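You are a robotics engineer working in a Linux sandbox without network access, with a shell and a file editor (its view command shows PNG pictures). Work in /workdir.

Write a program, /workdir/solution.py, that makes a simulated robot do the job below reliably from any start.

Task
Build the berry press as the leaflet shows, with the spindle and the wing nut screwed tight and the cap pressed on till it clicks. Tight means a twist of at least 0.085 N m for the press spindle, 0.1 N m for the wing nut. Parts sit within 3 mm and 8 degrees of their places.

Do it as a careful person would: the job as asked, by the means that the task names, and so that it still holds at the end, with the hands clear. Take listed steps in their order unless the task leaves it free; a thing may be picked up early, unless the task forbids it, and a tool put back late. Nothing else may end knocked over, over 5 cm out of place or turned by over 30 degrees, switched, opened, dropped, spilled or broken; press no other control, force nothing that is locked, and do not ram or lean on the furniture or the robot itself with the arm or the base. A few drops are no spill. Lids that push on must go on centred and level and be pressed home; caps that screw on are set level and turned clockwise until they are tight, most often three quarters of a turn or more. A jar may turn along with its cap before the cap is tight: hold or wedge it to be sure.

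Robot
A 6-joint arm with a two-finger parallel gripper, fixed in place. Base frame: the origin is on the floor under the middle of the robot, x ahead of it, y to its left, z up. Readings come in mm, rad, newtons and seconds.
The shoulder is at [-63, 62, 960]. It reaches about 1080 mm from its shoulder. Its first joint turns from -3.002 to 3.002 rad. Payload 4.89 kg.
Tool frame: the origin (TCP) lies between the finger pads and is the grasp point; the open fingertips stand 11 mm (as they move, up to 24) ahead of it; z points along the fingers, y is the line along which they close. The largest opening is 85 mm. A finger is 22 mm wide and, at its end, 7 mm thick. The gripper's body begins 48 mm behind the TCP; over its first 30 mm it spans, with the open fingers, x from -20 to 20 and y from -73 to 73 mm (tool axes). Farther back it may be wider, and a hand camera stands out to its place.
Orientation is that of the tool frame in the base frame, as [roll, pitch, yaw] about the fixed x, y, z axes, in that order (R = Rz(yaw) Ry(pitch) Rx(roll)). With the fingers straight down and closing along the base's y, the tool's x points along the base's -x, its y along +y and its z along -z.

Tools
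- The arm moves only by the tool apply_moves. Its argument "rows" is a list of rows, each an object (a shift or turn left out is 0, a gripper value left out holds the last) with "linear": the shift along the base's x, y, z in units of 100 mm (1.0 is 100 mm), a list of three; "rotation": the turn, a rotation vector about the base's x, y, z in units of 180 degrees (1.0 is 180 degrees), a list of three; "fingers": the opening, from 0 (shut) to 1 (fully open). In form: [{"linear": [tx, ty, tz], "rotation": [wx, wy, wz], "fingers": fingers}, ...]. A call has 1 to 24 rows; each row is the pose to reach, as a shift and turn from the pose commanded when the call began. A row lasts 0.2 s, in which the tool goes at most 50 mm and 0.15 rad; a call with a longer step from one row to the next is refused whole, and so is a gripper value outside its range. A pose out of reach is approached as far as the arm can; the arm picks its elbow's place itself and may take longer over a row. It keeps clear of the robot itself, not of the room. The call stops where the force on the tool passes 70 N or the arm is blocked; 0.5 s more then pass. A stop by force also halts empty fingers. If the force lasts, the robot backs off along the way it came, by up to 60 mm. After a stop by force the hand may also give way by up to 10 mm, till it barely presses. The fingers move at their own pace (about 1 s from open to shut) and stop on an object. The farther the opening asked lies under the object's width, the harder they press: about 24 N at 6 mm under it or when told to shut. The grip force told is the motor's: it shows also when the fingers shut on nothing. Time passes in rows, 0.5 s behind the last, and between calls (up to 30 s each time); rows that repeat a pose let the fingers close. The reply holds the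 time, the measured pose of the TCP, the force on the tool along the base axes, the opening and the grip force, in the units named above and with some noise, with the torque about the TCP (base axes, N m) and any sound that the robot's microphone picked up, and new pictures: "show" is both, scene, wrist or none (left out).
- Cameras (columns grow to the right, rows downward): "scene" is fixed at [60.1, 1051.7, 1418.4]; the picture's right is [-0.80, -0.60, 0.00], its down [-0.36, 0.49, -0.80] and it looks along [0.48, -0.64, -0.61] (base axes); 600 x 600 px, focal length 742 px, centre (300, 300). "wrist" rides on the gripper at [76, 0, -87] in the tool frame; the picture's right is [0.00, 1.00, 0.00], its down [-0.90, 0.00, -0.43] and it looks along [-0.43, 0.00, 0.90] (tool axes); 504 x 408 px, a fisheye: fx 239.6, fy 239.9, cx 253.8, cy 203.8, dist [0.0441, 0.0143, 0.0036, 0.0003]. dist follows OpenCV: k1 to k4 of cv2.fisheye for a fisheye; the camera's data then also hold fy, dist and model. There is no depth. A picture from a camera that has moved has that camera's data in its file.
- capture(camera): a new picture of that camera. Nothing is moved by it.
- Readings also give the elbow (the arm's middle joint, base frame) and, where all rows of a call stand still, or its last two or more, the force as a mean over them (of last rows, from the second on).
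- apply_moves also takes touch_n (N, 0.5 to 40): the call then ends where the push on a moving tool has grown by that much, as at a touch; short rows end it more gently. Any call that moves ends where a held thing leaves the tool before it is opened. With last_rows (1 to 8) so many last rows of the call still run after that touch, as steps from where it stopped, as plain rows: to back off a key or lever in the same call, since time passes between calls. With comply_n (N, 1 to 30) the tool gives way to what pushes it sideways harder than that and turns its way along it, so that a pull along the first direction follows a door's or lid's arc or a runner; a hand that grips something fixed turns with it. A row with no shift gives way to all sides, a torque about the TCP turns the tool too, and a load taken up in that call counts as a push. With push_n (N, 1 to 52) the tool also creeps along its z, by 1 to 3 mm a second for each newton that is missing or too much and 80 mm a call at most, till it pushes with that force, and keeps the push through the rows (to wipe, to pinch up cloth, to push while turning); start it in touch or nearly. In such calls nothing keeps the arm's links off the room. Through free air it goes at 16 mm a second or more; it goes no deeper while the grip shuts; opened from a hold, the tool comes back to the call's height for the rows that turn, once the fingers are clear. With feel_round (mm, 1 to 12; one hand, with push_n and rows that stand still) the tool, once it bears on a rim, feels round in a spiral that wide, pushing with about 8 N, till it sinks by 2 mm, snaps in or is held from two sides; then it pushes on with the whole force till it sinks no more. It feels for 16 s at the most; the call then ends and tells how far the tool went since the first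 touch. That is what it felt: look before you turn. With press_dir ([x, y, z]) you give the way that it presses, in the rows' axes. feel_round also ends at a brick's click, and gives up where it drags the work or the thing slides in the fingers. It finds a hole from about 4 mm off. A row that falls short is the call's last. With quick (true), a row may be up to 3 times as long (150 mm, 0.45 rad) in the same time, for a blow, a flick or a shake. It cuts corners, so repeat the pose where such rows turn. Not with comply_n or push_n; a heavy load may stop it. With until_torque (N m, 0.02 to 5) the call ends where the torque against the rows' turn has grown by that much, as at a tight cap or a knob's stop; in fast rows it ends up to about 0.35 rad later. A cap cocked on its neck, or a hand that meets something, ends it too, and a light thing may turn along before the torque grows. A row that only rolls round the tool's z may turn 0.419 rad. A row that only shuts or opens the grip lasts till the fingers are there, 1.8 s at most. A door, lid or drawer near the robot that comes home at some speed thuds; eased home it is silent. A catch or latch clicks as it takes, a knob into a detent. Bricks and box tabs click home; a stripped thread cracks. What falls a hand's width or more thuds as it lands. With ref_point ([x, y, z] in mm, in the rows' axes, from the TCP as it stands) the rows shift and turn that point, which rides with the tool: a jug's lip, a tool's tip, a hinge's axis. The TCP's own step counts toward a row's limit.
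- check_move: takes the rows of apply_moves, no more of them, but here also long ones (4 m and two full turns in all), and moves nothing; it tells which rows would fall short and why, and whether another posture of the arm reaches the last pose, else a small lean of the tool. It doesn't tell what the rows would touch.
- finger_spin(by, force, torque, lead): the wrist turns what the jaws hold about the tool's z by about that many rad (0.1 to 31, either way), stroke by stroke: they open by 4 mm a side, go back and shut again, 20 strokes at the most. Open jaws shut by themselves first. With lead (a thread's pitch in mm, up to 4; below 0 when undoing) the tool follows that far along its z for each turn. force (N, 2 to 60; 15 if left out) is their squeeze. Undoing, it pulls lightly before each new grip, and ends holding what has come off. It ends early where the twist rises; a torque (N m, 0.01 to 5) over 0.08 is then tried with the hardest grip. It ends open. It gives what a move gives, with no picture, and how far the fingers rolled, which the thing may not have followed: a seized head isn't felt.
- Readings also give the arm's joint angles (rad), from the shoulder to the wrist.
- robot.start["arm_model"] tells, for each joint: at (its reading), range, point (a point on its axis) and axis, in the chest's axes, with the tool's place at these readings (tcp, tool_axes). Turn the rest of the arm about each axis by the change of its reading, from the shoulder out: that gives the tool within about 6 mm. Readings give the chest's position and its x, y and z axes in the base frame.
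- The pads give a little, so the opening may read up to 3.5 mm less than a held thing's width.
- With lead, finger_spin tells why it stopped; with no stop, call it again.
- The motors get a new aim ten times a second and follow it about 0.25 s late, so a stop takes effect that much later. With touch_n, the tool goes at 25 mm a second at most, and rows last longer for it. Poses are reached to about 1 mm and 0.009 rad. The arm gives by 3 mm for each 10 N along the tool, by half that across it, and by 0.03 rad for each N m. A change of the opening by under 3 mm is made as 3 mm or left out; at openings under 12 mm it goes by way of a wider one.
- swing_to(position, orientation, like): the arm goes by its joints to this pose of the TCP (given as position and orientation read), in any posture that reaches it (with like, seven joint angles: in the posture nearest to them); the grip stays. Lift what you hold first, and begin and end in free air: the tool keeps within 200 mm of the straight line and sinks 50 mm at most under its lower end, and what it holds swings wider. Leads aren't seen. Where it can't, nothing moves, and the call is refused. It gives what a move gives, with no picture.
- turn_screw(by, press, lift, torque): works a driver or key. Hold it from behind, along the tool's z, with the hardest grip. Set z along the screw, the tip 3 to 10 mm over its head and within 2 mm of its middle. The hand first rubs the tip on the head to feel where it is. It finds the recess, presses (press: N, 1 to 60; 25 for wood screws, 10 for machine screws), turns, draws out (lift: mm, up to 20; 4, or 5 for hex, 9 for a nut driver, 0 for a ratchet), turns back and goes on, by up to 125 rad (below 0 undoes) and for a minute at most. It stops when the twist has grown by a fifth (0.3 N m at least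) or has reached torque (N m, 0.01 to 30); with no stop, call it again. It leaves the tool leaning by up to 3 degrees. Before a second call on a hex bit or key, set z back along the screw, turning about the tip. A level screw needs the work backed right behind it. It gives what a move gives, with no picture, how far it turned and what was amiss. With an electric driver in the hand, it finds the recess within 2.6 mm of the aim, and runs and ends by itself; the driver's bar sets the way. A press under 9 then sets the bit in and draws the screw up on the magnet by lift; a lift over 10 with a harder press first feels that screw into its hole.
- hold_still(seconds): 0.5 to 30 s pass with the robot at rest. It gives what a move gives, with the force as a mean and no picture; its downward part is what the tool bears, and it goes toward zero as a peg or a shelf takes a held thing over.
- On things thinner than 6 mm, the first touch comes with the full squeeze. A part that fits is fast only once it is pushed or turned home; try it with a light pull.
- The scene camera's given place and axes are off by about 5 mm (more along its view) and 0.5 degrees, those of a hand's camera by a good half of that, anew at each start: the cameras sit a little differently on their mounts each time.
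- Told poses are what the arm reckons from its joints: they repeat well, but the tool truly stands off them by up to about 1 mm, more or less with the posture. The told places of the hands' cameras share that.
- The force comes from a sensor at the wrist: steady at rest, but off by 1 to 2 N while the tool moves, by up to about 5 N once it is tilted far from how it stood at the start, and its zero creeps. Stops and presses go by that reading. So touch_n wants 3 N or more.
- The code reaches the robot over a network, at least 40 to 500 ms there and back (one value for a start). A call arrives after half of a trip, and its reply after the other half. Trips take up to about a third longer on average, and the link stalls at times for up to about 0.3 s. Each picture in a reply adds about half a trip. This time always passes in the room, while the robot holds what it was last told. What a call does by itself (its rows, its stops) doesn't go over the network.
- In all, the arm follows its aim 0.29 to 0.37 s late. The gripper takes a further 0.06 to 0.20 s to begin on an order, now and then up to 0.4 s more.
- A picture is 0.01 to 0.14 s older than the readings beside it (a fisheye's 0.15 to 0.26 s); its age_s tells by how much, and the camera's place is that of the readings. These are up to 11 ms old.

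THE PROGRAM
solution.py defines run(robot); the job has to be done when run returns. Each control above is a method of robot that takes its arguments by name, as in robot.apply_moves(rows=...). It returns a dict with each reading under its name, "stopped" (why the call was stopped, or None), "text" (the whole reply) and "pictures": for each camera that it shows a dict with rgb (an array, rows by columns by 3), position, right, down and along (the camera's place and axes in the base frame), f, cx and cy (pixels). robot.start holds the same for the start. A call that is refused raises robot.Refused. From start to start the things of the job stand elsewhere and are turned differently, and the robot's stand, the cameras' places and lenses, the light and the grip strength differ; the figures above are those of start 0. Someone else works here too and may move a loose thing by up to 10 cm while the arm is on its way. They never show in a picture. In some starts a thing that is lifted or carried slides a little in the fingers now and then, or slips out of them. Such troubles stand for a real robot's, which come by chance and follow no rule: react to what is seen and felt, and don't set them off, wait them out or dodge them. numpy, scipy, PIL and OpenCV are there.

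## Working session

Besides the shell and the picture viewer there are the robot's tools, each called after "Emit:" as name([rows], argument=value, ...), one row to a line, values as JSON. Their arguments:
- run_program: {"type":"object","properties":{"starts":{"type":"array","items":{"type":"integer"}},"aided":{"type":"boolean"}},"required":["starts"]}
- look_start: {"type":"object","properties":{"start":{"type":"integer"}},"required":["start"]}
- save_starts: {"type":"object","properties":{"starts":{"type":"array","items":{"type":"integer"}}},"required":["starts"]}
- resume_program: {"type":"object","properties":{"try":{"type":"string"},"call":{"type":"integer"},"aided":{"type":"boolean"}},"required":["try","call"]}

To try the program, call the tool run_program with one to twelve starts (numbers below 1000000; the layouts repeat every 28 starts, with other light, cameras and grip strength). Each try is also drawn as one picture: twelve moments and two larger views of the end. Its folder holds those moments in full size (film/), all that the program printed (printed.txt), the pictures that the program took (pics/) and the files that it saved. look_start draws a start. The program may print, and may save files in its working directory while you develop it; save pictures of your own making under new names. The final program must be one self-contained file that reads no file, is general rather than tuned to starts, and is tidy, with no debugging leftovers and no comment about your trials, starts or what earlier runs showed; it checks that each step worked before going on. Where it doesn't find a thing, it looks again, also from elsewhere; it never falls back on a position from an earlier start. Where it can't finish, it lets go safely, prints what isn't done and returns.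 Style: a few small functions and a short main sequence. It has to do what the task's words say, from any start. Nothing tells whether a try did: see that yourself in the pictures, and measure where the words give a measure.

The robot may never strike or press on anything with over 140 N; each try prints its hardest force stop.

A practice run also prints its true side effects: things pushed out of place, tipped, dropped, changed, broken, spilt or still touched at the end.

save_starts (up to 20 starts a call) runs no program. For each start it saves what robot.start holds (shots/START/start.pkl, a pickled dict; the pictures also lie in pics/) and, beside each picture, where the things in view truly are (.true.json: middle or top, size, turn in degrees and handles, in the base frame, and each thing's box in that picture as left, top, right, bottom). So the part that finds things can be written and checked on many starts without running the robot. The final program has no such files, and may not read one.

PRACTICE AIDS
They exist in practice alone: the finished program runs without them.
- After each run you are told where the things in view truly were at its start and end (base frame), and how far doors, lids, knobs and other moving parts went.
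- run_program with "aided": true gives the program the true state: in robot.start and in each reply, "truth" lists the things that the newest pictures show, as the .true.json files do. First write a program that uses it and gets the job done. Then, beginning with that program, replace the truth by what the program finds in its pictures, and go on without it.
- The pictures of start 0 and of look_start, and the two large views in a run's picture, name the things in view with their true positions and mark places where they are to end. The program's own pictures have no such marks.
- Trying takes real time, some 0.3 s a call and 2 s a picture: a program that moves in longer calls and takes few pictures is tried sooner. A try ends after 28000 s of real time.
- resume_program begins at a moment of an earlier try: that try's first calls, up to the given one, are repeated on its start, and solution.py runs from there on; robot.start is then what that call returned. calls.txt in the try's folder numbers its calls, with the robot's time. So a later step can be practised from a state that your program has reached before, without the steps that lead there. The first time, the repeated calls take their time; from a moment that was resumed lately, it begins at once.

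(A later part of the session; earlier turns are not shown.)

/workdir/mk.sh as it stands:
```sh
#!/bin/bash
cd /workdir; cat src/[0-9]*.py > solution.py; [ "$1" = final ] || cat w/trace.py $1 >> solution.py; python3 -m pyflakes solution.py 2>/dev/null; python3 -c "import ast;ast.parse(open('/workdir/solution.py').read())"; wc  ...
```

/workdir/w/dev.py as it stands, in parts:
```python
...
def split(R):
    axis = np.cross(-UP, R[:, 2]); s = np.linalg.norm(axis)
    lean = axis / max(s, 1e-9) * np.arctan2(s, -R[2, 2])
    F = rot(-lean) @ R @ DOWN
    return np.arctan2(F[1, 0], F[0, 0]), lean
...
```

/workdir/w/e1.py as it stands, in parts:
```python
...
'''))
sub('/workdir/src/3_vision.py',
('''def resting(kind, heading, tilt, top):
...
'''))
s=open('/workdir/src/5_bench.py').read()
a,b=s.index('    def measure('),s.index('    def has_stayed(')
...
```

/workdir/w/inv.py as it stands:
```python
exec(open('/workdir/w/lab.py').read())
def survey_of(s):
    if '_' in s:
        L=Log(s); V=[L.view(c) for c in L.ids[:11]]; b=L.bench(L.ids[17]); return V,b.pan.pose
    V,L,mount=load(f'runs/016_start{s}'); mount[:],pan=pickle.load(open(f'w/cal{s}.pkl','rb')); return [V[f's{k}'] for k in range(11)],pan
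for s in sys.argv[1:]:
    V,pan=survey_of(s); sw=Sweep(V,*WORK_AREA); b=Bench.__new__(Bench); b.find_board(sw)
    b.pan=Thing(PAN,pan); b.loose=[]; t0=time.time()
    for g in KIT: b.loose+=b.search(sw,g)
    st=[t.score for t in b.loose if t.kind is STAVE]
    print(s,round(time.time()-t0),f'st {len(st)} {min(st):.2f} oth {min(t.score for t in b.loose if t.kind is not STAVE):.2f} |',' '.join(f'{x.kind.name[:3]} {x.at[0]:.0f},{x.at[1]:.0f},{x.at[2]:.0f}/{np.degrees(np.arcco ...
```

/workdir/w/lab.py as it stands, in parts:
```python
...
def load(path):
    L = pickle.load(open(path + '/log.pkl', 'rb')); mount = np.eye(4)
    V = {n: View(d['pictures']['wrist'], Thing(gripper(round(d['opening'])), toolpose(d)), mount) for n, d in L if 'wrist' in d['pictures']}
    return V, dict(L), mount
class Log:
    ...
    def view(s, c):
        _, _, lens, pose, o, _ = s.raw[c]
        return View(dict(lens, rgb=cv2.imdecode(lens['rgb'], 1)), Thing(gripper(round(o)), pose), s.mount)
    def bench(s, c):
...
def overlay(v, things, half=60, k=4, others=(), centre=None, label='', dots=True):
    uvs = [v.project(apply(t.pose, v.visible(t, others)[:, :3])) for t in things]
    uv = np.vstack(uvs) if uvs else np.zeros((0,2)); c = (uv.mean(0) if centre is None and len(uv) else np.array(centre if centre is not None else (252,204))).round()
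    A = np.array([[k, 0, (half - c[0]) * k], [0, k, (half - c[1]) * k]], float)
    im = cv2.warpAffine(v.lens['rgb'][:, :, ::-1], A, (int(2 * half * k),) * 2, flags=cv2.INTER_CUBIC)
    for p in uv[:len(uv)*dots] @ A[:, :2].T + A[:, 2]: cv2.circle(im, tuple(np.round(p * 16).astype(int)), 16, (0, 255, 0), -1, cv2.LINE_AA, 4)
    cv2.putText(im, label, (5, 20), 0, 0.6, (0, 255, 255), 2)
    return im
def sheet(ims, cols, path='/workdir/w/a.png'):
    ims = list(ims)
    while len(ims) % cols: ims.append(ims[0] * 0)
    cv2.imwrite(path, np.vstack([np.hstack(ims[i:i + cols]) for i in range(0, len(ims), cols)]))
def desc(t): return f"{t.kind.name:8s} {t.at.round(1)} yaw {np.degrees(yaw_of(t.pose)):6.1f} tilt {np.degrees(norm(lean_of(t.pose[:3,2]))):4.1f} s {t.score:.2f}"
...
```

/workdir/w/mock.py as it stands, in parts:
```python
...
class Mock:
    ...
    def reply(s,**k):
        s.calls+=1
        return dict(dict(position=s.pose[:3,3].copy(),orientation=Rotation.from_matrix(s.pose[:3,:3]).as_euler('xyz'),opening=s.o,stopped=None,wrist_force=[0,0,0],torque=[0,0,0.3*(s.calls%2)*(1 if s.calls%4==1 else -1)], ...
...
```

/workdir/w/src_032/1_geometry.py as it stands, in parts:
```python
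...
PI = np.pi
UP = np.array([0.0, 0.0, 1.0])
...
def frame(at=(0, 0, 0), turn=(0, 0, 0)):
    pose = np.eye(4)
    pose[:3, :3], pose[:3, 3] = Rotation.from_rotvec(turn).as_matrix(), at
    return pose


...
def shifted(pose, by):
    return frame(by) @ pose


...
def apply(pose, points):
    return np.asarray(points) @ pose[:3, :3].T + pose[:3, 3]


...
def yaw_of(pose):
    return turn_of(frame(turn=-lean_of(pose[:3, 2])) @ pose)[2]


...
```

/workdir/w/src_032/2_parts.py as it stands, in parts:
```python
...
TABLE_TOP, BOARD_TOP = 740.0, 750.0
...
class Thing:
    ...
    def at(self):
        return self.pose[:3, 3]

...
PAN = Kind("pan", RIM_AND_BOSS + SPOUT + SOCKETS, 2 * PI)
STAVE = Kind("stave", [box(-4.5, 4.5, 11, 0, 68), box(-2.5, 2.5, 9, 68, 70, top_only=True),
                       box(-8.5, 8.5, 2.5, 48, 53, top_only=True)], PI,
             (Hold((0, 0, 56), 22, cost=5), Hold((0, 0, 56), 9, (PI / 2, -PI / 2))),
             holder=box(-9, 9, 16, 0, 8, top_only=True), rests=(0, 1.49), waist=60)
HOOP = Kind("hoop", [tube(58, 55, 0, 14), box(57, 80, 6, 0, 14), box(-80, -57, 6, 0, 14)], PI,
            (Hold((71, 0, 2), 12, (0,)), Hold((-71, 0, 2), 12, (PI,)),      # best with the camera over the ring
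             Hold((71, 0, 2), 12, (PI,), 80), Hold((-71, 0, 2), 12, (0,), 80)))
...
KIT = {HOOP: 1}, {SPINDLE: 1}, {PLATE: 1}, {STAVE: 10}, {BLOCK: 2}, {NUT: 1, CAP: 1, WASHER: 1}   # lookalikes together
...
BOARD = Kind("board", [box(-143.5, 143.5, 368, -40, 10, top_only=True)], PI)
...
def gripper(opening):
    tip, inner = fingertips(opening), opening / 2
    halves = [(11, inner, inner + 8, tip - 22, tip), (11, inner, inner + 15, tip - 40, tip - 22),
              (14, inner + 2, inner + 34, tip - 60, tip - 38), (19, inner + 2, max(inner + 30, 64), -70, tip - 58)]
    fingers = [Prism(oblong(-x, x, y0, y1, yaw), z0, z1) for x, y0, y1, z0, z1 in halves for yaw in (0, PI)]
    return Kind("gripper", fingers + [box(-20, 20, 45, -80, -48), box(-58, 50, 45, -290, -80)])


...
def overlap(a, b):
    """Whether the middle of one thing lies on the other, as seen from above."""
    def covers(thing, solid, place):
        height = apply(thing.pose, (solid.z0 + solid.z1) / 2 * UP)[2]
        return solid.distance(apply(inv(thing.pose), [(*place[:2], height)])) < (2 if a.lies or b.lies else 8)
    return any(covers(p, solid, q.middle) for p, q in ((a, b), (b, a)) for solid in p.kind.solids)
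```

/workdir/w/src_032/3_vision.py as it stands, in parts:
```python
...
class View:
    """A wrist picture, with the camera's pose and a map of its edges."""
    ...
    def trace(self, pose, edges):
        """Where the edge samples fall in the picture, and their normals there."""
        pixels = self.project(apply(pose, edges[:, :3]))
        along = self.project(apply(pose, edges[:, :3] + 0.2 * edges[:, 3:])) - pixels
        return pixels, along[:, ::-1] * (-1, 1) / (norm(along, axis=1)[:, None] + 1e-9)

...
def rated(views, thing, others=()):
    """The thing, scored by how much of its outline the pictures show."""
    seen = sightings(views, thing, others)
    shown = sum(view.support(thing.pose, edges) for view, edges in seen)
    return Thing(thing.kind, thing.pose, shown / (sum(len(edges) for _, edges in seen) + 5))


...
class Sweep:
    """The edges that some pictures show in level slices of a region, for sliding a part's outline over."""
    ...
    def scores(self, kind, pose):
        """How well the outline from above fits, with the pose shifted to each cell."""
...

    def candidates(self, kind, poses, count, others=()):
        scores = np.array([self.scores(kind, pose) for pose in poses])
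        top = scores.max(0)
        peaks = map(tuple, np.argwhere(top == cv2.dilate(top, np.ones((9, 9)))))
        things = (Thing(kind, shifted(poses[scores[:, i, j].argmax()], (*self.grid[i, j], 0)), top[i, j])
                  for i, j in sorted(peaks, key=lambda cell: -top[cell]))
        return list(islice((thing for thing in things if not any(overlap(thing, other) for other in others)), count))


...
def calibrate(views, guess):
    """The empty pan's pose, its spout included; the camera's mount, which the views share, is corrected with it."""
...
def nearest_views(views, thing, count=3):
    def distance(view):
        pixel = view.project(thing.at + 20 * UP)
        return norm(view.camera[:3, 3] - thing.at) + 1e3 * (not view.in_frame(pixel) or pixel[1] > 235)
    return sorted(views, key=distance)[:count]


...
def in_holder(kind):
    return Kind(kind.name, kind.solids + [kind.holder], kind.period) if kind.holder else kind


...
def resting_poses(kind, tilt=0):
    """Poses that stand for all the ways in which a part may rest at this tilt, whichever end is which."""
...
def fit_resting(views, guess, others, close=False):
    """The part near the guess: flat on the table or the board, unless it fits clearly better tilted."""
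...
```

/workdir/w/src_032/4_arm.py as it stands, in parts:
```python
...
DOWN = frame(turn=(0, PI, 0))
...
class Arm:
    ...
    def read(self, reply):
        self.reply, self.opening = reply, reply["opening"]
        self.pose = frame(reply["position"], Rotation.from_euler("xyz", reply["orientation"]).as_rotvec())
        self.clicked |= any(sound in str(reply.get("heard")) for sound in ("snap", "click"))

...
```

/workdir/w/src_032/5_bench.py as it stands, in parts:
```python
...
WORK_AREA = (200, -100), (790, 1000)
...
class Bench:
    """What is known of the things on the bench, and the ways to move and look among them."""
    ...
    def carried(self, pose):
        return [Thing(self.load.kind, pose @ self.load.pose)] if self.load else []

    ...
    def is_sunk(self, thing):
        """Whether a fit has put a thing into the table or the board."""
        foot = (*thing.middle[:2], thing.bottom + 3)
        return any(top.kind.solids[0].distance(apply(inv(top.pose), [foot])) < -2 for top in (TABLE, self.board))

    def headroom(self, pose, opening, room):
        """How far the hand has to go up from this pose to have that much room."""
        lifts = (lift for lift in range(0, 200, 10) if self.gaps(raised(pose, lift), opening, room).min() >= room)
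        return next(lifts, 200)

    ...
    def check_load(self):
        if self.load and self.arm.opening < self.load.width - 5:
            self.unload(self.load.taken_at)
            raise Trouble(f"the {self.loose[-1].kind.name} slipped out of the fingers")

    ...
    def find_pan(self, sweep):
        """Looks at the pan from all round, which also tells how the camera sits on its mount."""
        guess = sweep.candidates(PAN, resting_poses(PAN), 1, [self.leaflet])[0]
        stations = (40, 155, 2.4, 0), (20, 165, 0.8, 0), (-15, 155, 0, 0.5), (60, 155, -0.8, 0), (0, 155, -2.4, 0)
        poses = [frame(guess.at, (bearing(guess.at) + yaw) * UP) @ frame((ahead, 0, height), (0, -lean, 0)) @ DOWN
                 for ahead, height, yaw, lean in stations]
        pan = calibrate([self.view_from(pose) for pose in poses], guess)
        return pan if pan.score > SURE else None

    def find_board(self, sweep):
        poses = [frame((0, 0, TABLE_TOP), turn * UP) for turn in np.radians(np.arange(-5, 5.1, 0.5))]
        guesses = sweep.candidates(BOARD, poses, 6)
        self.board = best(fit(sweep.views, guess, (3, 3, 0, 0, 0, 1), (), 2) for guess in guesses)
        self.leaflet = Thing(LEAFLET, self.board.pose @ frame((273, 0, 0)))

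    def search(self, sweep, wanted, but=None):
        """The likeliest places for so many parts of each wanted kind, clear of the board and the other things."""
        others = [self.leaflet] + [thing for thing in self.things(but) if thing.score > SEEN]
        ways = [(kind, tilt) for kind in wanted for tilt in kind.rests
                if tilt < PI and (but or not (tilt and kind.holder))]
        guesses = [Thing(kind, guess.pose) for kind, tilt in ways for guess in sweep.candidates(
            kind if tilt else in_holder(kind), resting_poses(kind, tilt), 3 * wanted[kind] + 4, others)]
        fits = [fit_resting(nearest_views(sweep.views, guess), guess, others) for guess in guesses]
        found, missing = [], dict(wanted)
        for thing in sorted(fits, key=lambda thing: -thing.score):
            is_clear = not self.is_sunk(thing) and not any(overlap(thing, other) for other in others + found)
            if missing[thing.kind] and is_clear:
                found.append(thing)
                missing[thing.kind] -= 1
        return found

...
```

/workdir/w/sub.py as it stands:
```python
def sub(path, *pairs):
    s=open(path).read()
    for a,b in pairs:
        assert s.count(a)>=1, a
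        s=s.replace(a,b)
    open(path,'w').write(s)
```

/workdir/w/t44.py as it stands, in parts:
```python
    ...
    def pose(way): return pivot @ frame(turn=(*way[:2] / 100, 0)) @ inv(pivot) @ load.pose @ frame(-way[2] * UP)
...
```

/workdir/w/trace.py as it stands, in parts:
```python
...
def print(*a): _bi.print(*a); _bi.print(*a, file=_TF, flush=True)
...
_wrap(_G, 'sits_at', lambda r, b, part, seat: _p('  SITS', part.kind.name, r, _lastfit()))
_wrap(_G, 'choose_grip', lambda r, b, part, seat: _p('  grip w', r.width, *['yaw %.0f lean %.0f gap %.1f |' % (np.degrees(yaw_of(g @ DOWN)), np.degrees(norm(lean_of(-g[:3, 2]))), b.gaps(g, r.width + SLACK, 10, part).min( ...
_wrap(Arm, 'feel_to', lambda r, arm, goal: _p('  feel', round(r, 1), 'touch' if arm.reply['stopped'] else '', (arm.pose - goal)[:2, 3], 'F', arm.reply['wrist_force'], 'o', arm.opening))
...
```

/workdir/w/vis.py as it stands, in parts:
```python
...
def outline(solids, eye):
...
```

View /workdir/runs/033_start164/film.png

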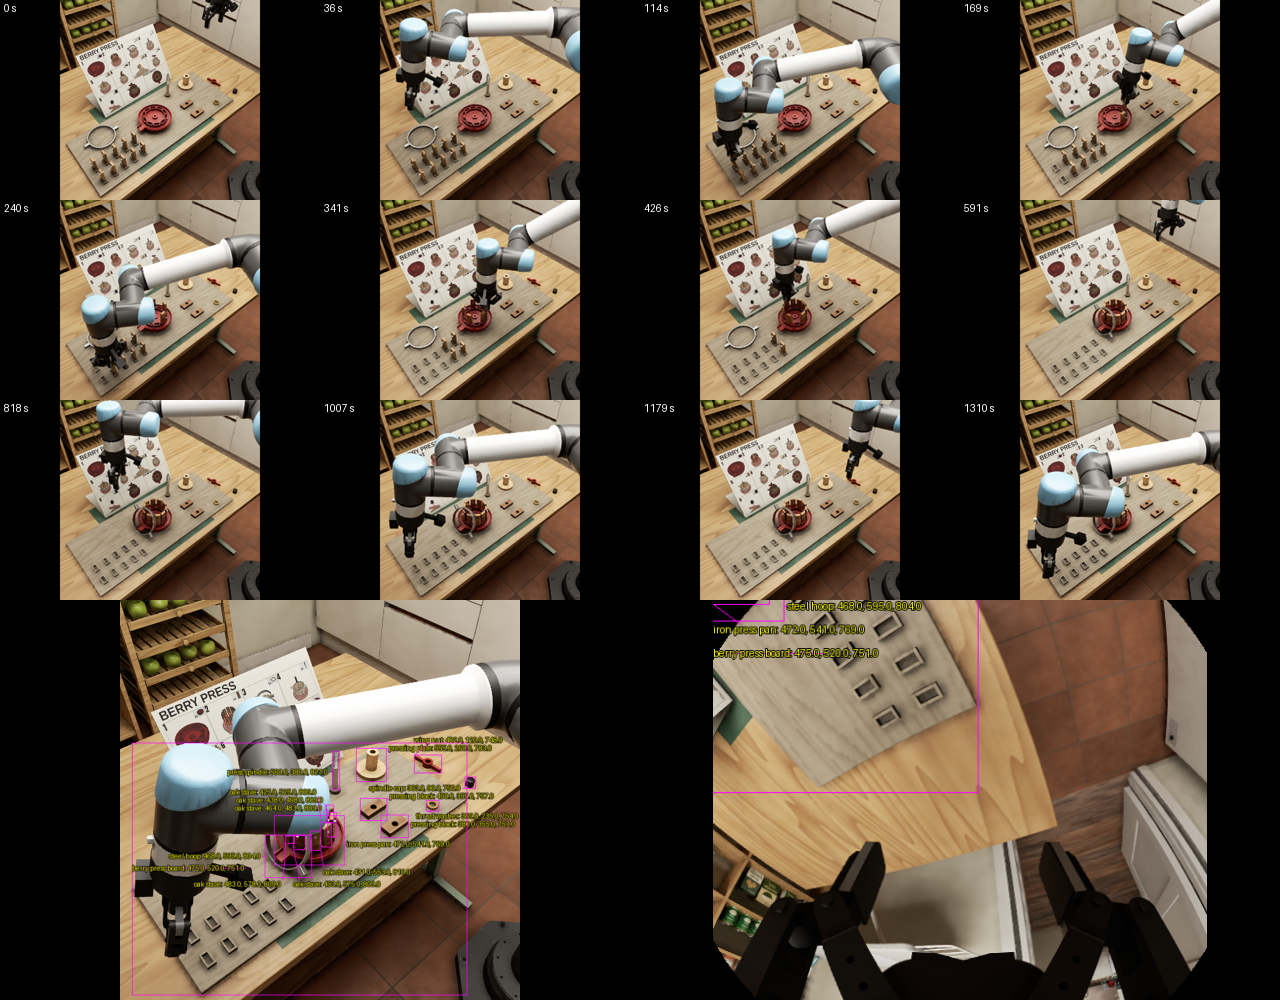

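```bash
cd /workdir/w && cat > pics.py <<'E'
exec(open('/workdir/w/lab.py').read())
import json
CAM=np.eye(4); CAM[:3,:3]=np.array([[0,1,0],[-0.9026,0,-0.4305],[-0.4305,0,0.9026]]).T; CAM[:3,3]=(76.32,0,-86.46)
def pic_views(run,mount):
    V=[]
    for f in sorted(glob.glob(f'/workdir/runs/{run}/pics/*_wrist.json'))[1:]:
        j=json.load(open(f)); j['rgb']=cv2.imread(f[:-4]+'png')[:,:,::-1].copy()
        V.append((f[-14:-11],j))
    def mk(k,o=85):
        j=V[k][1]; T=np.eye(4); T[:3,:3]=np.column_stack([j['right'],j['down'],j['along']]); T[:3,3]=j['position']
        return View(j,Thing(gripper(o),T@inv(CAM)),mount)
    return V,mk
E
cat > t59.py <<'E'
exec(open('/workdir/w/pics.py').read())
mount=np.eye(4); V,mk=pic_views('032_start154',mount); print(len(V),list(V[0][1]))
b=Bench.__new__(Bench); views=[mk(k) for k in range(11)]; sw=Sweep(views,*WORK_AREA); b.find_board(sw)
guess=sw.candidates(PAN,resting_poses(PAN),1,[b.leaflet])[0]; b.pan=calibrate([mk(k) for k in range(11,16)],guess); print(desc(b.pan),mount[:3,3])
for vs in (views,views+[mk(k) for k in range(16,27)]):
    sw=Sweep(vs,*WORK_AREA); b.loose=[]; b.find_board(sw)
    for g in KIT: b.loose+=b.search(sw,g)
    for t in b.loose: print(desc(t))
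    print()
pickle.dump((mount,b.pan.pose),open('c154.pkl','wb'))
E
python3 t59.py 2>&1 | cut -c1-200
```

```text
101 ['position', 'right', 'down', 'along', 'f', 'cx', 'cy', 'fy', 'dist', 'model', 'age_s', 'rgb']
pan      [432.6 584.3 749.8] yaw   42.5 tilt  0.0 s 0.51 [ 3.48 -0.6   2.84]
hoop     [496.  809.1 750. ] yaw   89.9 tilt  0.0 s 0.48
spindle  [510.9 429.5 750.1] yaw    0.0 tilt  0.0 s 0.35
plate    [505.7 309.1 749.8] yaw   -0.0 tilt  0.0 s 0.65
stave    [386.  809.3 749.9] yaw   89.7 tilt  0.0 s 0.37
stave    [326.2 719.2 749.9] yaw   90.9 tilt  0.0 s 0.36
stave    [386.  764.4 749.9] yaw   90.9 tilt  0.0 s 0.36
stave    [326.1 764.4 749.8] yaw   90.1 tilt  0.0 s 0.35
stave    [326.1 809.3 749.8] yaw   90.6 tilt  0.0 s 0.34
stave    [385.9 719.6 750. ] yaw   90.1 tilt  0.0 s 0.32
stave    [386.1 854.1 749.9] yaw   88.9 tilt  0.0 s 0.31
stave    [326.3 853.9 749.9] yaw   90.2 tilt  0.0 s 0.29
stave    [386.2 898.5 749.8] yaw   92.2 tilt  0.0 s 0.27
stave    [293.4 765.  750. ] yaw    1.6 tilt  0.0 s 0.02
block    [297.  383.8 749.8] yaw   37.7 tilt  0.0 s 0.50
block    [401.2 404.2 749.9] yaw   90.0 tilt  0.0 s 0.47
cap      [299.8 319.8 750. ] yaw    0.0 tilt  0.0 s 0.70
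washer   [498.2 137.8 739.9] yaw   90.6 tilt  0.0 s 0.63
wing nut [333.6 174.2 740.2] yaw   24.3 tilt  0.0 s 0.44

hoop     [496.1 809.1 749.9] yaw   89.8 tilt  0.0 s 0.54
spindle  [510.9 429.5 750.1] yaw    0.0 tilt  0.0 s 0.35
plate    [505.7 309.2 749.8] yaw   -0.0 tilt  0.0 s 0.66
stave    [386.  764.5 750. ] yaw   89.9 tilt  0.0 s 0.34
stave    [386.  854.2 749.9] yaw   89.0 tilt  0.0 s 0.33
stave    [386.  898.8 749.7] yaw   89.0 tilt  0.0 s 0.32
stave    [325.8 764.4 749.9] yaw   90.1 tilt  0.0 s 0.31
stave    [325.8 719.3 749.9] yaw   90.3 tilt  0.0 s 0.31
stave    [326.1 854.  750. ] yaw   89.0 tilt  0.0 s 0.30
stave    [325.9 809.3 749.9] yaw   90.6 tilt  0.0 s 0.30
stave    [386.  719.5 749.9] yaw   89.8 tilt  0.0 s 0.29
stave    [221.2 114.5 750. ] yaw   83.6 tilt  0.0 s 0.29
stave    [386.1 809.4 749.9] yaw   89.3 tilt  0.0 s 0.29
block    [296.7 383.8 749.9] yaw   37.3 tilt  0.0 s 0.51
block    [401.9 403.3 747. ] yaw   89.5 tilt  2.5 s 0.46
cap      [299.8 320.1 750. ] yaw    0.0 tilt  0.0 s 0.65
washer   [498.2 137.5 739.9] yaw -178.1 tilt  0.0 s 0.62
wing nut [333.8 174.1 755.9] yaw   -0.0 tilt  0.0 s 0.42
```

```bash
cd /workdir/w && cat > t60.py <<'E'
import glob,pickle,os,re,numpy as np
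n=0
for d in sorted(glob.glob('/workdir/runs/0[23]*_*')):
    if not os.path.exists(d+'/log.pkl') or d[14:17] in('022','026'): continue
    L=pickle.load(open(d+'/log.pkl','rb')); C=[e for e in L if e[0]=='call']; T=open(d+'/trace.txt').read() if os.path.exists(d+'/trace.txt') else ''
    names=re.findall(r'the ([a-z ]+) slipped',T); n+=1; k=0; out=[]
    for i,e in enumerate(C):
        y=e[4]
        if 'left the tool' in str(y['stopped']):
            j=i-1
            while j>0 and C[j][4]['grip_force']>5: j-=1
            g=C[j+1][4]; dp=np.array(y['position'])-g['position']
            out.append(f"{names[k] if k<len(names) else '?'} t{y['time']-g['time']:.1f} xy{np.hypot(*dp[:2]):.0f} z{dp[2]:.0f}"); k+=1
    if out: print(d[14:],' | '.join(out))
print(n)
E
python3 t60.py
```

```text
020_start10 ? t1.3 xy0 z19
020_start11 ? t0.0 xy0 z0
021_start8 ? t2.9 xy107 z68
023_start33 stave t3.2 xy19 z97
023_start40 cap t3.6 xy176 z84
024_start12 stave t7.3 xy175 z91
025_start82 block t5.2 xy60 z118
027_start112 hoop t3.6 xy16 z83 | block t3.7 xy31 z72
027_start119 wing nut t1.5 xy0 z20 | wing nut t5.7 xy135 z77
027_start122 stave t4.4 xy62 z109 | wing nut t3.5 xy42 z39
027_start127 plate t3.7 xy29 z49
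029_start70 wing nut t1.3 xy1 z20 | wing nut t3.6 xy7 z70 | wing nut t3.2 xy4 z64
029_start82 wing nut t3.7 xy3 z65
033_start164 hoop t6.3 xy136 z129
80
```

```bash
cd /workdir/w && python3 - <<'E'
import re
L=[l.split() for l in open('/workdir/runs/032_start164/calls.txt')]
s=''; last=0
for l in L[:400]:
    try: c=int(l[0]); t=float(l[1])
    except: continue
    s+=('C' if l[3]=='capture' else 'm' if l[3]=='apply_moves' else l[3]) 
    if c%50==0: s+=f' [{c} {t:.0f}s]\n'
print(s)
E
cat > t61.py <<'E'
exec(open('/workdir/w/pics.py').read())
mount=np.eye(4); V,mk=pic_views('032_start164',mount)
print(' '.join(f"{k}:{V[k][1]['position'][0]:.0f},{V[k][1]['position'][1]:.0f},{V[k][1]['position'][2]:.0f}" for k in range(16,110)))
E
python3 t61.py
```

```text
mCmCmCmCmCmCmCmCmCmCmCmmCmCmCmCmCmmCmCmCmmmmmCmmmm [50 132s]
mmCmCmCmCmCmmmmmCmmmmmCmCmCmCmCmmmmmCmmmmmCmCmCmCm [100 236s]
CmmmmCmmmmmmCmCmmmCmCmCmmmmCmmmmmmCmCmCmCmCmmmmCmm [150 344s]
mmmCmCmCmCmCmmmmCmmmmmCmCmCmCmCmmmmCmmmmmCmCmCmCmC [200 446s]
mmmmCmmmmmmCmCmCmCmCmmmmCmmmmmCmCmCmCmCmmmCmCmCmCm [250 548s]
CmCmCmCmCmCmCmCmCmCmCmCmCmCmCmCmCmCmCmCmCmCmmmmmCm [300 659s]
mmmmmCmCmCmCmmCmmmmCmmmmmCmCmCmCmCmmmmCmmmmfinger_spinfinger_spinfinger_spinmmmC [350 910s]
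mCmCmCmCmmmmmCmmmmmmmmCmCmCmCmCmmmmCmmmmmmmmCmCmCm [400 1023s]

16:425,746,956 17:341,781,947 18:435,748,925 19:329,514,954 20:354,519,996 21:415,454,996 22:380,763,965 23:293,790,956 24:375,747,924 25:444,388,1009 26:447,412,996 27:392,484,995 28:432,717,965 29:357,768,965 30:334,804,926 31:467,422,1009 32:497,436,995 33:444,509,995 34:387,734,972 35:300,762,965 36:299,804,943 37:457,619,1025 38:496,492,995 39:437,561,995 40:440,687,971 41:367,740,972 42:359,760,943 43:459,620,1025 44:496,492,996 45:437,560,996 46:384,687,971 47:307,736,971 48:300,760,942 49:384,544,1024 50:445,503,995 51:382,567,995 52:437,642,972 53:366,697,972 54:360,715,943 55:386,553,1024 56:424,427,995 57:365,494,995 58:382,642,971 59:307,693,971 60:300,715,943 61:425,455,1024 62:422,489,996 63:475,417,1005 64:434,597,970 65:365,654,972 66:360,670,942 67:531,459,1024 68:506,464,996 69:450,537,996 70:380,598,971 71:308,650,972 72:300,669,942 73:408,593,1024 74:412,572,995 75:473,506,995 76:496,492,971 77:437,560,971 78:513,583,966 79:440,566,977 80:499,498,976 81:419,468,1052 82:518,539,1052 83:422,604,1051 84:482,624,1051 85:380,500,969 86:438,431,968 87:476,539,968 88:414,603,969 89:445,681,925 90:511,621,925 91:350,763,1038 92:376,656,1052 93:372,500,1052 94:365,347,1052 95:360,201,1052 96:360,60,1051 97:520,111,1052 98:520,259,1051 99:524,410,1051 100:529,563,1051 101:493,675,1037 102:387,732,971 103:300,762,965 104:452,803,942 105:394,487,1025 106:360,547,996 107:423,482,996 108:533,675,969 109:454,723,900
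```

```bash
cd /workdir/w && sed -n 96,120p ../runs/032_start164/calls.txt | paste - - - - - ; cat > t62.py <<'E'
exec(open('/workdir/w/pics.py').read())
mount=np.eye(4); V,mk=pic_views('032_start164',mount); ims=[]
for k in (35,36,37,38,40,104):
    im=V[k][1]['rgb'][:,:,::-1].copy(); cv2.putText(im,str(k),(5,20),0,0.7,(0,255,255),2); ims.append(im)
    v=mk(k); p=v.hand.pose; print(k,p[:3,3],'yaw %.0f'%np.degrees(yaw_of(p@DOWN)),p[:3,2])
sheet(ims,3)
E
python3 t62.py
```

```text
96 228.2 s apply_moves	97 228.5 s capture	98 231.0 s apply_moves	99 231.3 s capture	100 235.8 s apply_moves
101 236.1 s capture	102 239.0 s apply_moves	103 240.5 s apply_moves	104 241.8 s apply_moves	105 248.3 s apply_moves
106 248.6 s capture	107 250.2 s apply_moves	108 255.9 s apply_moves	109 257.0 s apply_moves	110 258.3 s apply_moves
111 259.8 s apply_moves	112 264.8 s apply_moves	113 265.1 s capture	114 267.6 s apply_moves	115 267.9 s capture
116 269.2 s apply_moves	117 270.5 s apply_moves	118 273.0 s apply_moves	119 273.3 s capture	120 275.8 s apply_moves
35 [342.51 835.05 886.7 ] yaw 59 [ 0.05  0.08 -1.  ]
36 [375.87 803.72 856.64] yaw -0 [ 0.01 -0.   -1.  ]
37 [509.13 562.97 938.57] yaw -48 [ 0.01  0.   -1.  ]
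38 [554.22 541.18 908.49] yaw 41 [ 0. -0. -1.]
40 [483.69 748.85 884.65] yaw 55 [-0. -0. -1.]
104 [376.08 803.65 855.85] yaw 179 [ 0. -0. -1.]
```

View /workdir/w/a.png

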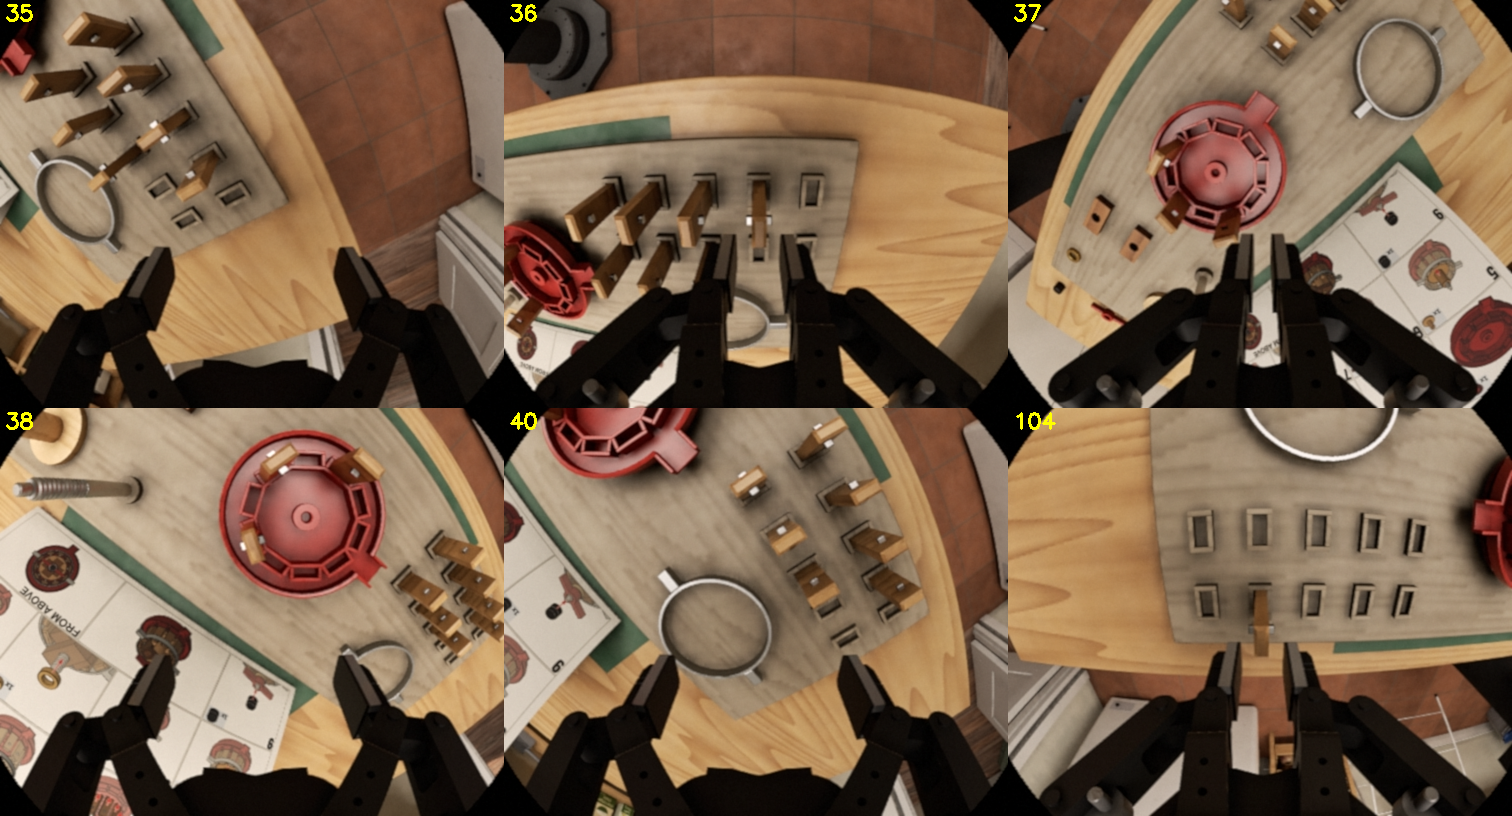

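```bash
cd /workdir/w && cat > t63.py <<'E'
exec(open('/workdir/w/pics.py').read())
mount,pan=pickle.load(open('c154.pkl','rb')); V,mk=pic_views('032_start154',mount)
b=Bench.__new__(Bench); views=[mk(k) for k in range(11)]; ims=[]
true=Thing(STAVE,frame((326.1,899,750),PI/2*UP))
for vs in (views,views+[mk(k) for k in range(16,27)]):
    sw=Sweep(vs,*WORK_AREA); b.find_board(sw)
    C=sw.candidates(in_holder(STAVE),resting_poses(STAVE),80,[b.leaflet,Thing(PAN,pan)])
    print([(i,c.at[:2].round().tolist(),round(np.degrees(c.heading)),round(float(c.score),2)) for i,c in enumerate(C) if norm(c.at-true.at)<25],[round(float(c.score),2) for c in C[:36:3]])
    nv=nearest_views(vs,true); print(desc(fit_resting(nv,true,[])),[round(float(rated([v],true).score),2) for v in nv])
    ims+=[overlay(v,[true],60,3) for v in nv[:2]]
false=Thing(in_holder(STAVE),frame((221.2,114.5,750),1.46*UP)); ims+=[overlay(v,[false],60,3) for v in nearest_views(vs,false)[:1]+[mk(100)]]
sheet(ims,3)
E
python3 t63.py; python3 - <<'E'
import pickle,glob,numpy as np
for d in ['027_start112','027_start119','027_start135','033_start154','033_start164','025_start78','025_start57']:
    C=[e for e in pickle.load(open(f'/workdir/runs/{d}/log.pkl','rb')) if e[0]=='call']
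    g=np.array([e[4]['grip_force'] for e in C]); print(d,np.histogram(g,[-5,1,3,5,8,12,16,20,25,30,40,100])[0])
E
```

```text
[(43, [328.0, 900.0], 82, 0.2)] [0.4, 0.34, 0.32, 0.25, 0.24, 0.24, 0.23, 0.23, 0.22, 0.22, 0.22, 0.22]
stave    [326.2 898.9 749.9] yaw   90.2 tilt  0.0 s 0.30 [0.29, 0.27, 0.4]
[(24, [324.0, 898.0], 97, 0.22)] [0.4, 0.36, 0.33, 0.27, 0.25, 0.24, 0.24, 0.23, 0.22, 0.21, 0.2, 0.2]
stave    [325.9 899.  750. ] yaw   91.0 tilt  0.0 s 0.27 [0.29, 0.33, 0.27]
027_start112 [279   0   0   0   0   0   2   5 117  44   0]
027_start119 [238   0   0   0   0   1   0   4   2 140   0]
027_start135 [219   0   0   0   0   0   0   0   5 135   0]
033_start154 [236   0   0   0   0   0   3   2 149   0   0]
033_start164 [324   0   0   0   0   0   0  45  17   0   0]
025_start78 [227   0   0   0   0   0   0   0   5 145   0]
025_start57 [233   0   0   0   0   0   1   4  93  43   0]
```

View /workdir/w/a.png

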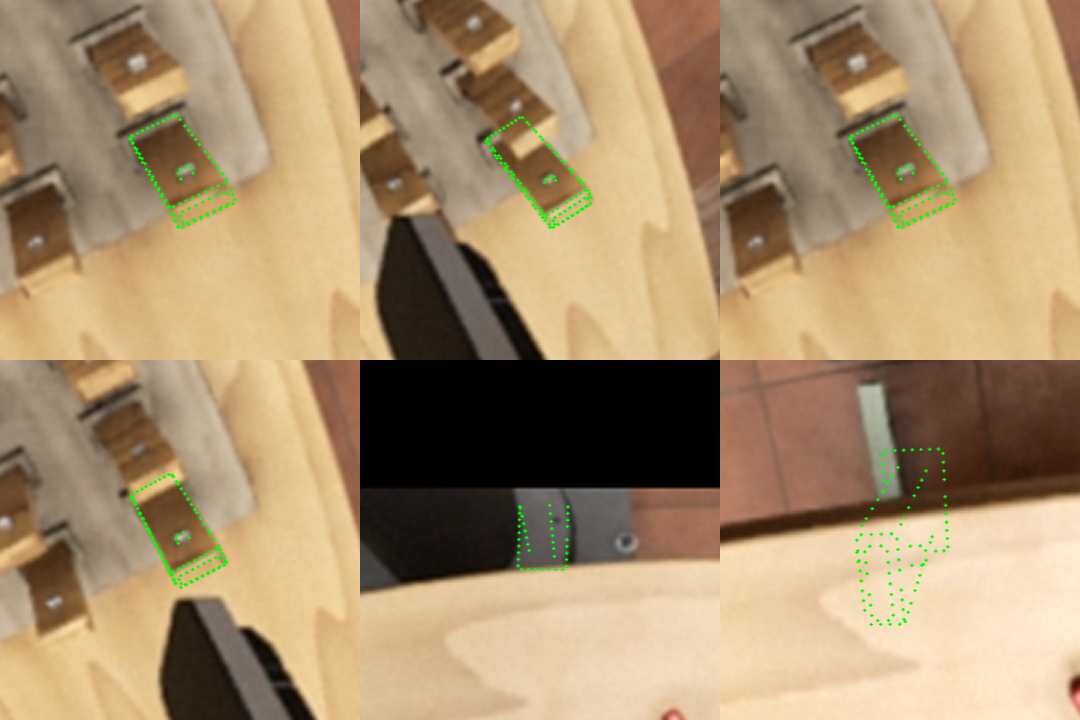

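```bash
cd /workdir/w && python3 - <<'E'
from sub import sub
sub('/workdir/src/3_vision.py',
('''    def candidates(self, kind, poses, count, others=()):
        scores''','''    def candidates(self, kind, poses):
        """The places at which one of the poses fits better than round about, the best first."""
        scores'''),
('''        things = (Thing(kind, shifted(poses[scores[:, i, j].argmax()], (*self.grid[i, j], 0)), top[i, j])
                  for i, j in sorted(peaks, key=lambda cell: -top[cell]))
        return list(islice((thing for thing in things if not any(overlap(thing, other) for other in others)), count))
''','''        for i, j in sorted(peaks, key=lambda cell: -top[cell]):
            yield Thing(kind, shifted(poses[scores[:, i, j].argmax()], (*self.grid[i, j], 0)), top[i, j])
'''))
sub('/workdir/src/5_bench.py',
('''    def headroom(self''','''    def has_room(self, thing, others):
        """Whether a thing can be at its place: clear of the others, and on the board if it stands in a holder."""
        beside_board = BOARD.solids[0].distance(apply(inv(self.board.pose), [(*thing.at[:2], TABLE_TOP)]))[0] > 0
        if beside_board and thing.kind.holder and not thing.lies:
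            return False
        return not any(overlap(thing, other) for other in others)

    def headroom(self'''),
('''        guess = sweep.candidates(PAN, resting_poses(PAN), 1, [self.leaflet])[0]
''','''        guess = next(pan for pan in sweep.candidates(PAN, resting_poses(PAN)) if self.has_room(pan, [self.leaflet]))
'''),
('''sweep.candidates(BOARD, poses, 6)''','''islice(sweep.candidates(BOARD, poses), 6)'''),
('''        ways = [(kind, tilt) for kind in wanted for tilt in kind.rests
                if tilt < PI and (but or not (tilt and kind.holder))]
        guesses = [Thing(kind, guess.pose) for kind, tilt in ways for guess in sweep.candidates(
            kind if tilt else in_holder(kind), resting_poses(kind, tilt), 3 * wanted[kind] + 4, others)]
        fits =''','''        ways = [(kind, tilt) for kind in wanted for tilt in kind.rests
                if tilt < PI and (but or not (tilt and kind.holder))]
        guesses = []
        for kind, tilt in ways:
            outlines = sweep.candidates(kind if tilt else in_holder(kind), resting_poses(kind, tilt))
            things = (Thing(kind, outline.pose) for outline in outlines)
            guesses += islice((thing for thing in things if self.has_room(thing, others)), 3 * wanted[kind] + 4)
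        fits ='''),
('''            is_clear = not self.is_sunk(thing) and not any(overlap(thing, other) for other in others + found)
            if missing[thing.kind] and is_clear:
''','''            if missing[thing.kind] and not self.is_sunk(thing) and self.has_room(thing, others + found):
'''),
('''        if self.load and self.arm.opening < self.load.width - 5:
''','''        if self.load and (self.arm.opening < self.load.width - 5 or self.arm.reply["grip_force"] < 4):
'''))
sub('t59.py',('guess=sw.candidates(PAN,resting_poses(PAN),1,[b.leaflet])[0]','guess=next(sw.candidates(PAN,resting_poses(PAN)))'),('for t in b.loose: print(desc(t))',"print([(t.at[:2].round().astype(int).tolist(),round(float(t.score),2)) for t in b.loose if t.kind is STAVE])"))
E
python3 t59.py | cut -c1-330; python3 - <<'E'
import pickle,glob,numpy as np
n=0
for d in glob.glob('/workdir/runs/0[23][3579]_*/log.pkl'):
    C=[e for e in pickle.load(open(d,'rb')) if e[0]=='call']
    for a,b,c in zip(C,C[1:],C[2:]):
        n+=a[4]['grip_force']>8
        if a[4]['grip_force']>8 and b[4]['grip_force']<8 and abs(a[4]['opening']-b[4]['opening'])<3: print(d[14:26],b[1:4],b[4]['opening'],b[4]['grip_force'],str(b[4]['stopped'])[:60])
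print(n)
E
```

```text
101 ['position', 'right', 'down', 'along', 'f', 'cx', 'cy', 'fy', 'dist', 'model', 'age_s', 'rgb']
pan      [432.6 584.3 749.8] yaw   42.5 tilt  0.0 s 0.51 [ 3.48 -0.6   2.84]
[([386, 809], 0.37), ([326, 719], 0.36), ([386, 764], 0.36), ([326, 764], 0.35), ([326, 809], 0.34), ([386, 720], 0.32), ([386, 854], 0.31), ([326, 899], 0.3), ([326, 854], 0.29), ([386, 899], 0.27)]

[([386, 764], 0.34), ([386, 854], 0.33), ([386, 899], 0.32), ([326, 764], 0.31), ([326, 719], 0.31), ([326, 854], 0.3), ([326, 809], 0.3), ([386, 719], 0.29), ([386, 809], 0.29), ([326, 899], 0.26)]

5421
```

```bash
cd /workdir && grep -h "load hoop" runs/0[23]*/trace.txt | sed 's/.*load//' | sort | uniq -c | sort -k8 | tail -22; python3 - <<'E'
import pickle
C={e[1]:e for e in pickle.load(open('/workdir/runs/033_start164/log.pkl','rb')) if e[0]=='call'}
for c in range(241,246):
    y=C[c][4]; print(c,y['time'],y['position'],y['orientation'],y['wrist_force'],y['torque'],y['opening'],y['grip_force'],y.get('heard'))
E
python3 w/inv.py 033_start164 031_start66 031_start80 027_start131 027_start133 027_start117 | cut -c1-200
```

```text
      1  hoop d[-0.7 -0.5 -0.1] tilt 0
      1  hoop d[ 0.1 -0.2  0.2] tilt 0
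      1  hoop d[-1.   0.1  0. ] tilt 0
241 536.3 [546.7, 688.5, 776.0] [-3.14, -0.002, 1.583] [0.7, 0.3, 0.2] [-0.03, 0.08, 0.01] 26.3 0.0 None
242 538.0 [546.6, 688.4, 776.1] [-3.14, -0.002, 1.585] [0.1, -0.5, 0.1] [-0.01, 0.02, 0.01] 11.9 24.9 None
243 539.5 [546.9, 688.7, 795.5] [-3.14, 0.002, 1.583] [0.1, 0.1, -3.0] [-0.15, -0.01, -0.02] 11.9 24.6 None
244 544.3 [544.1, 552.0, 905.1] [3.138, 0.007, 3.106] [0.4, 0.5, -0.3] [-0.06, 0.05, 0.0] 0.0 20.2 None
245 545.8 [544.4, 551.9, 905.2] [3.14, 0.007, 3.105] [0.2, 0.4, -0.1] [-0.08, 0.04, 0.0] 14.0 0.0 None
033_start164 27 st 10 0.26 oth 0.40 | cap 364,95,758/180:0.72 was 370,235,750/0:0.68 win 483,120,756/180:0.40
031_start66 29 st 10 0.27 oth 0.41 | cap 409,4,740/0:0.56 was 623,58,750/0:0.53 win 387,154,766/180:0.41
031_start80 25 st 10 0.29 oth 0.41 | cap 363,96,758/180:0.66 was 369,236,750/0:0.58 win 482,121,756/180:0.41
027_start131 25 st 10 0.26 oth 0.44 | cap 397,211,750/0:0.58 was 467,201,747/35:0.46 win 423,287,766/180:0.44
027_start133 23 st 10 0.24 oth 0.40 | cap 422,131,740/0:0.71 win 333,236,766/180:0.46 was 558,145,745/26:0.40
027_start117 25 st 10 0.30 oth 0.49 | cap 620,11,758/180:0.74 was 500,165,750/0:0.62 win 388,68,765/175:0.50
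```

```bash
cd /workdir/w && cat > t64.py <<'E'
exec(open('/workdir/w/lab.py').read())
out=[]
for d in sorted(glob.glob('/workdir/runs/02[57]_*/log.pkl')+glob.glob('/workdir/runs/033_*/log.pkl')):
    run=d.split('/')[3]; L=Log(run)
    for c in L.ids:
        l=L.raw[c][5]['load']
        if l and l[0]=='hoop':
            b=L.bench(c); v=L.view(c); t=b.carried(L.raw[c][3])[0]; pose=L.raw[c][3]; tip=pose@frame(17*UP)
            sc=[(rated([v],Thing(HOOP,tip@frame(turn=(0,a,0))@inv(tip)@t.pose)).score,a) for a in np.radians(np.arange(-20,20.1,0.5))]
            s,a=max(sc); y=L.calls[c-1][4]; out.append(f"{run[9:]}:g{y['grip_force']:.0f} droop {np.degrees(a):.1f} s{s:.2f}")
    del L
print(' | '.join(out))
E
python3 t64.py
```

```text
57:g30 droop 0.5 s0.34 | 64:g24 droop -0.5 s0.43 | 65:g27 droop 0.5 s0.41 | 66:g28 droop -4.5 s0.44 | 68:g42 droop 0.5 s0.56 | 70:g36 droop 1.0 s0.26 | 74:g42 droop 0.0 s0.59 | 76:g36 droop -0.5 s0.34 | 78:g37 droop 1.5 s0.21 | 80:g43 droop -1.5 s0.31 | 82:g28 droop 0.5 s0.48 | 83:g30 droop -0.5 s0.31 | 112:g30 droop -0.5 s0.39 | 114:g40 droop 1.5 s0.25 | 115:g44 droop -0.5 s0.37 | 116:g29 droop -0.5 s0.59 | 117:g26 droop -0.5 s0.52 | 119:g31 droop 1.5 s0.26 | 122:g24 droop -4.0 s0.24 | 123:g35 droop -1.0 s0.34 | 127:g32 droop -0.5 s0.39 | 131:g42 droop -2.5 s0.38 | 133:g40 droop 1.0 s0.32 | 135:g36 droop 0.0 s0.55 | 154:g29 droop 1.0 s0.31
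```

```bash
cd /workdir && ./mk.sh && rm -rf w/src_034 && cp -r src w/src_034
```

```text
1386 solution.py
```

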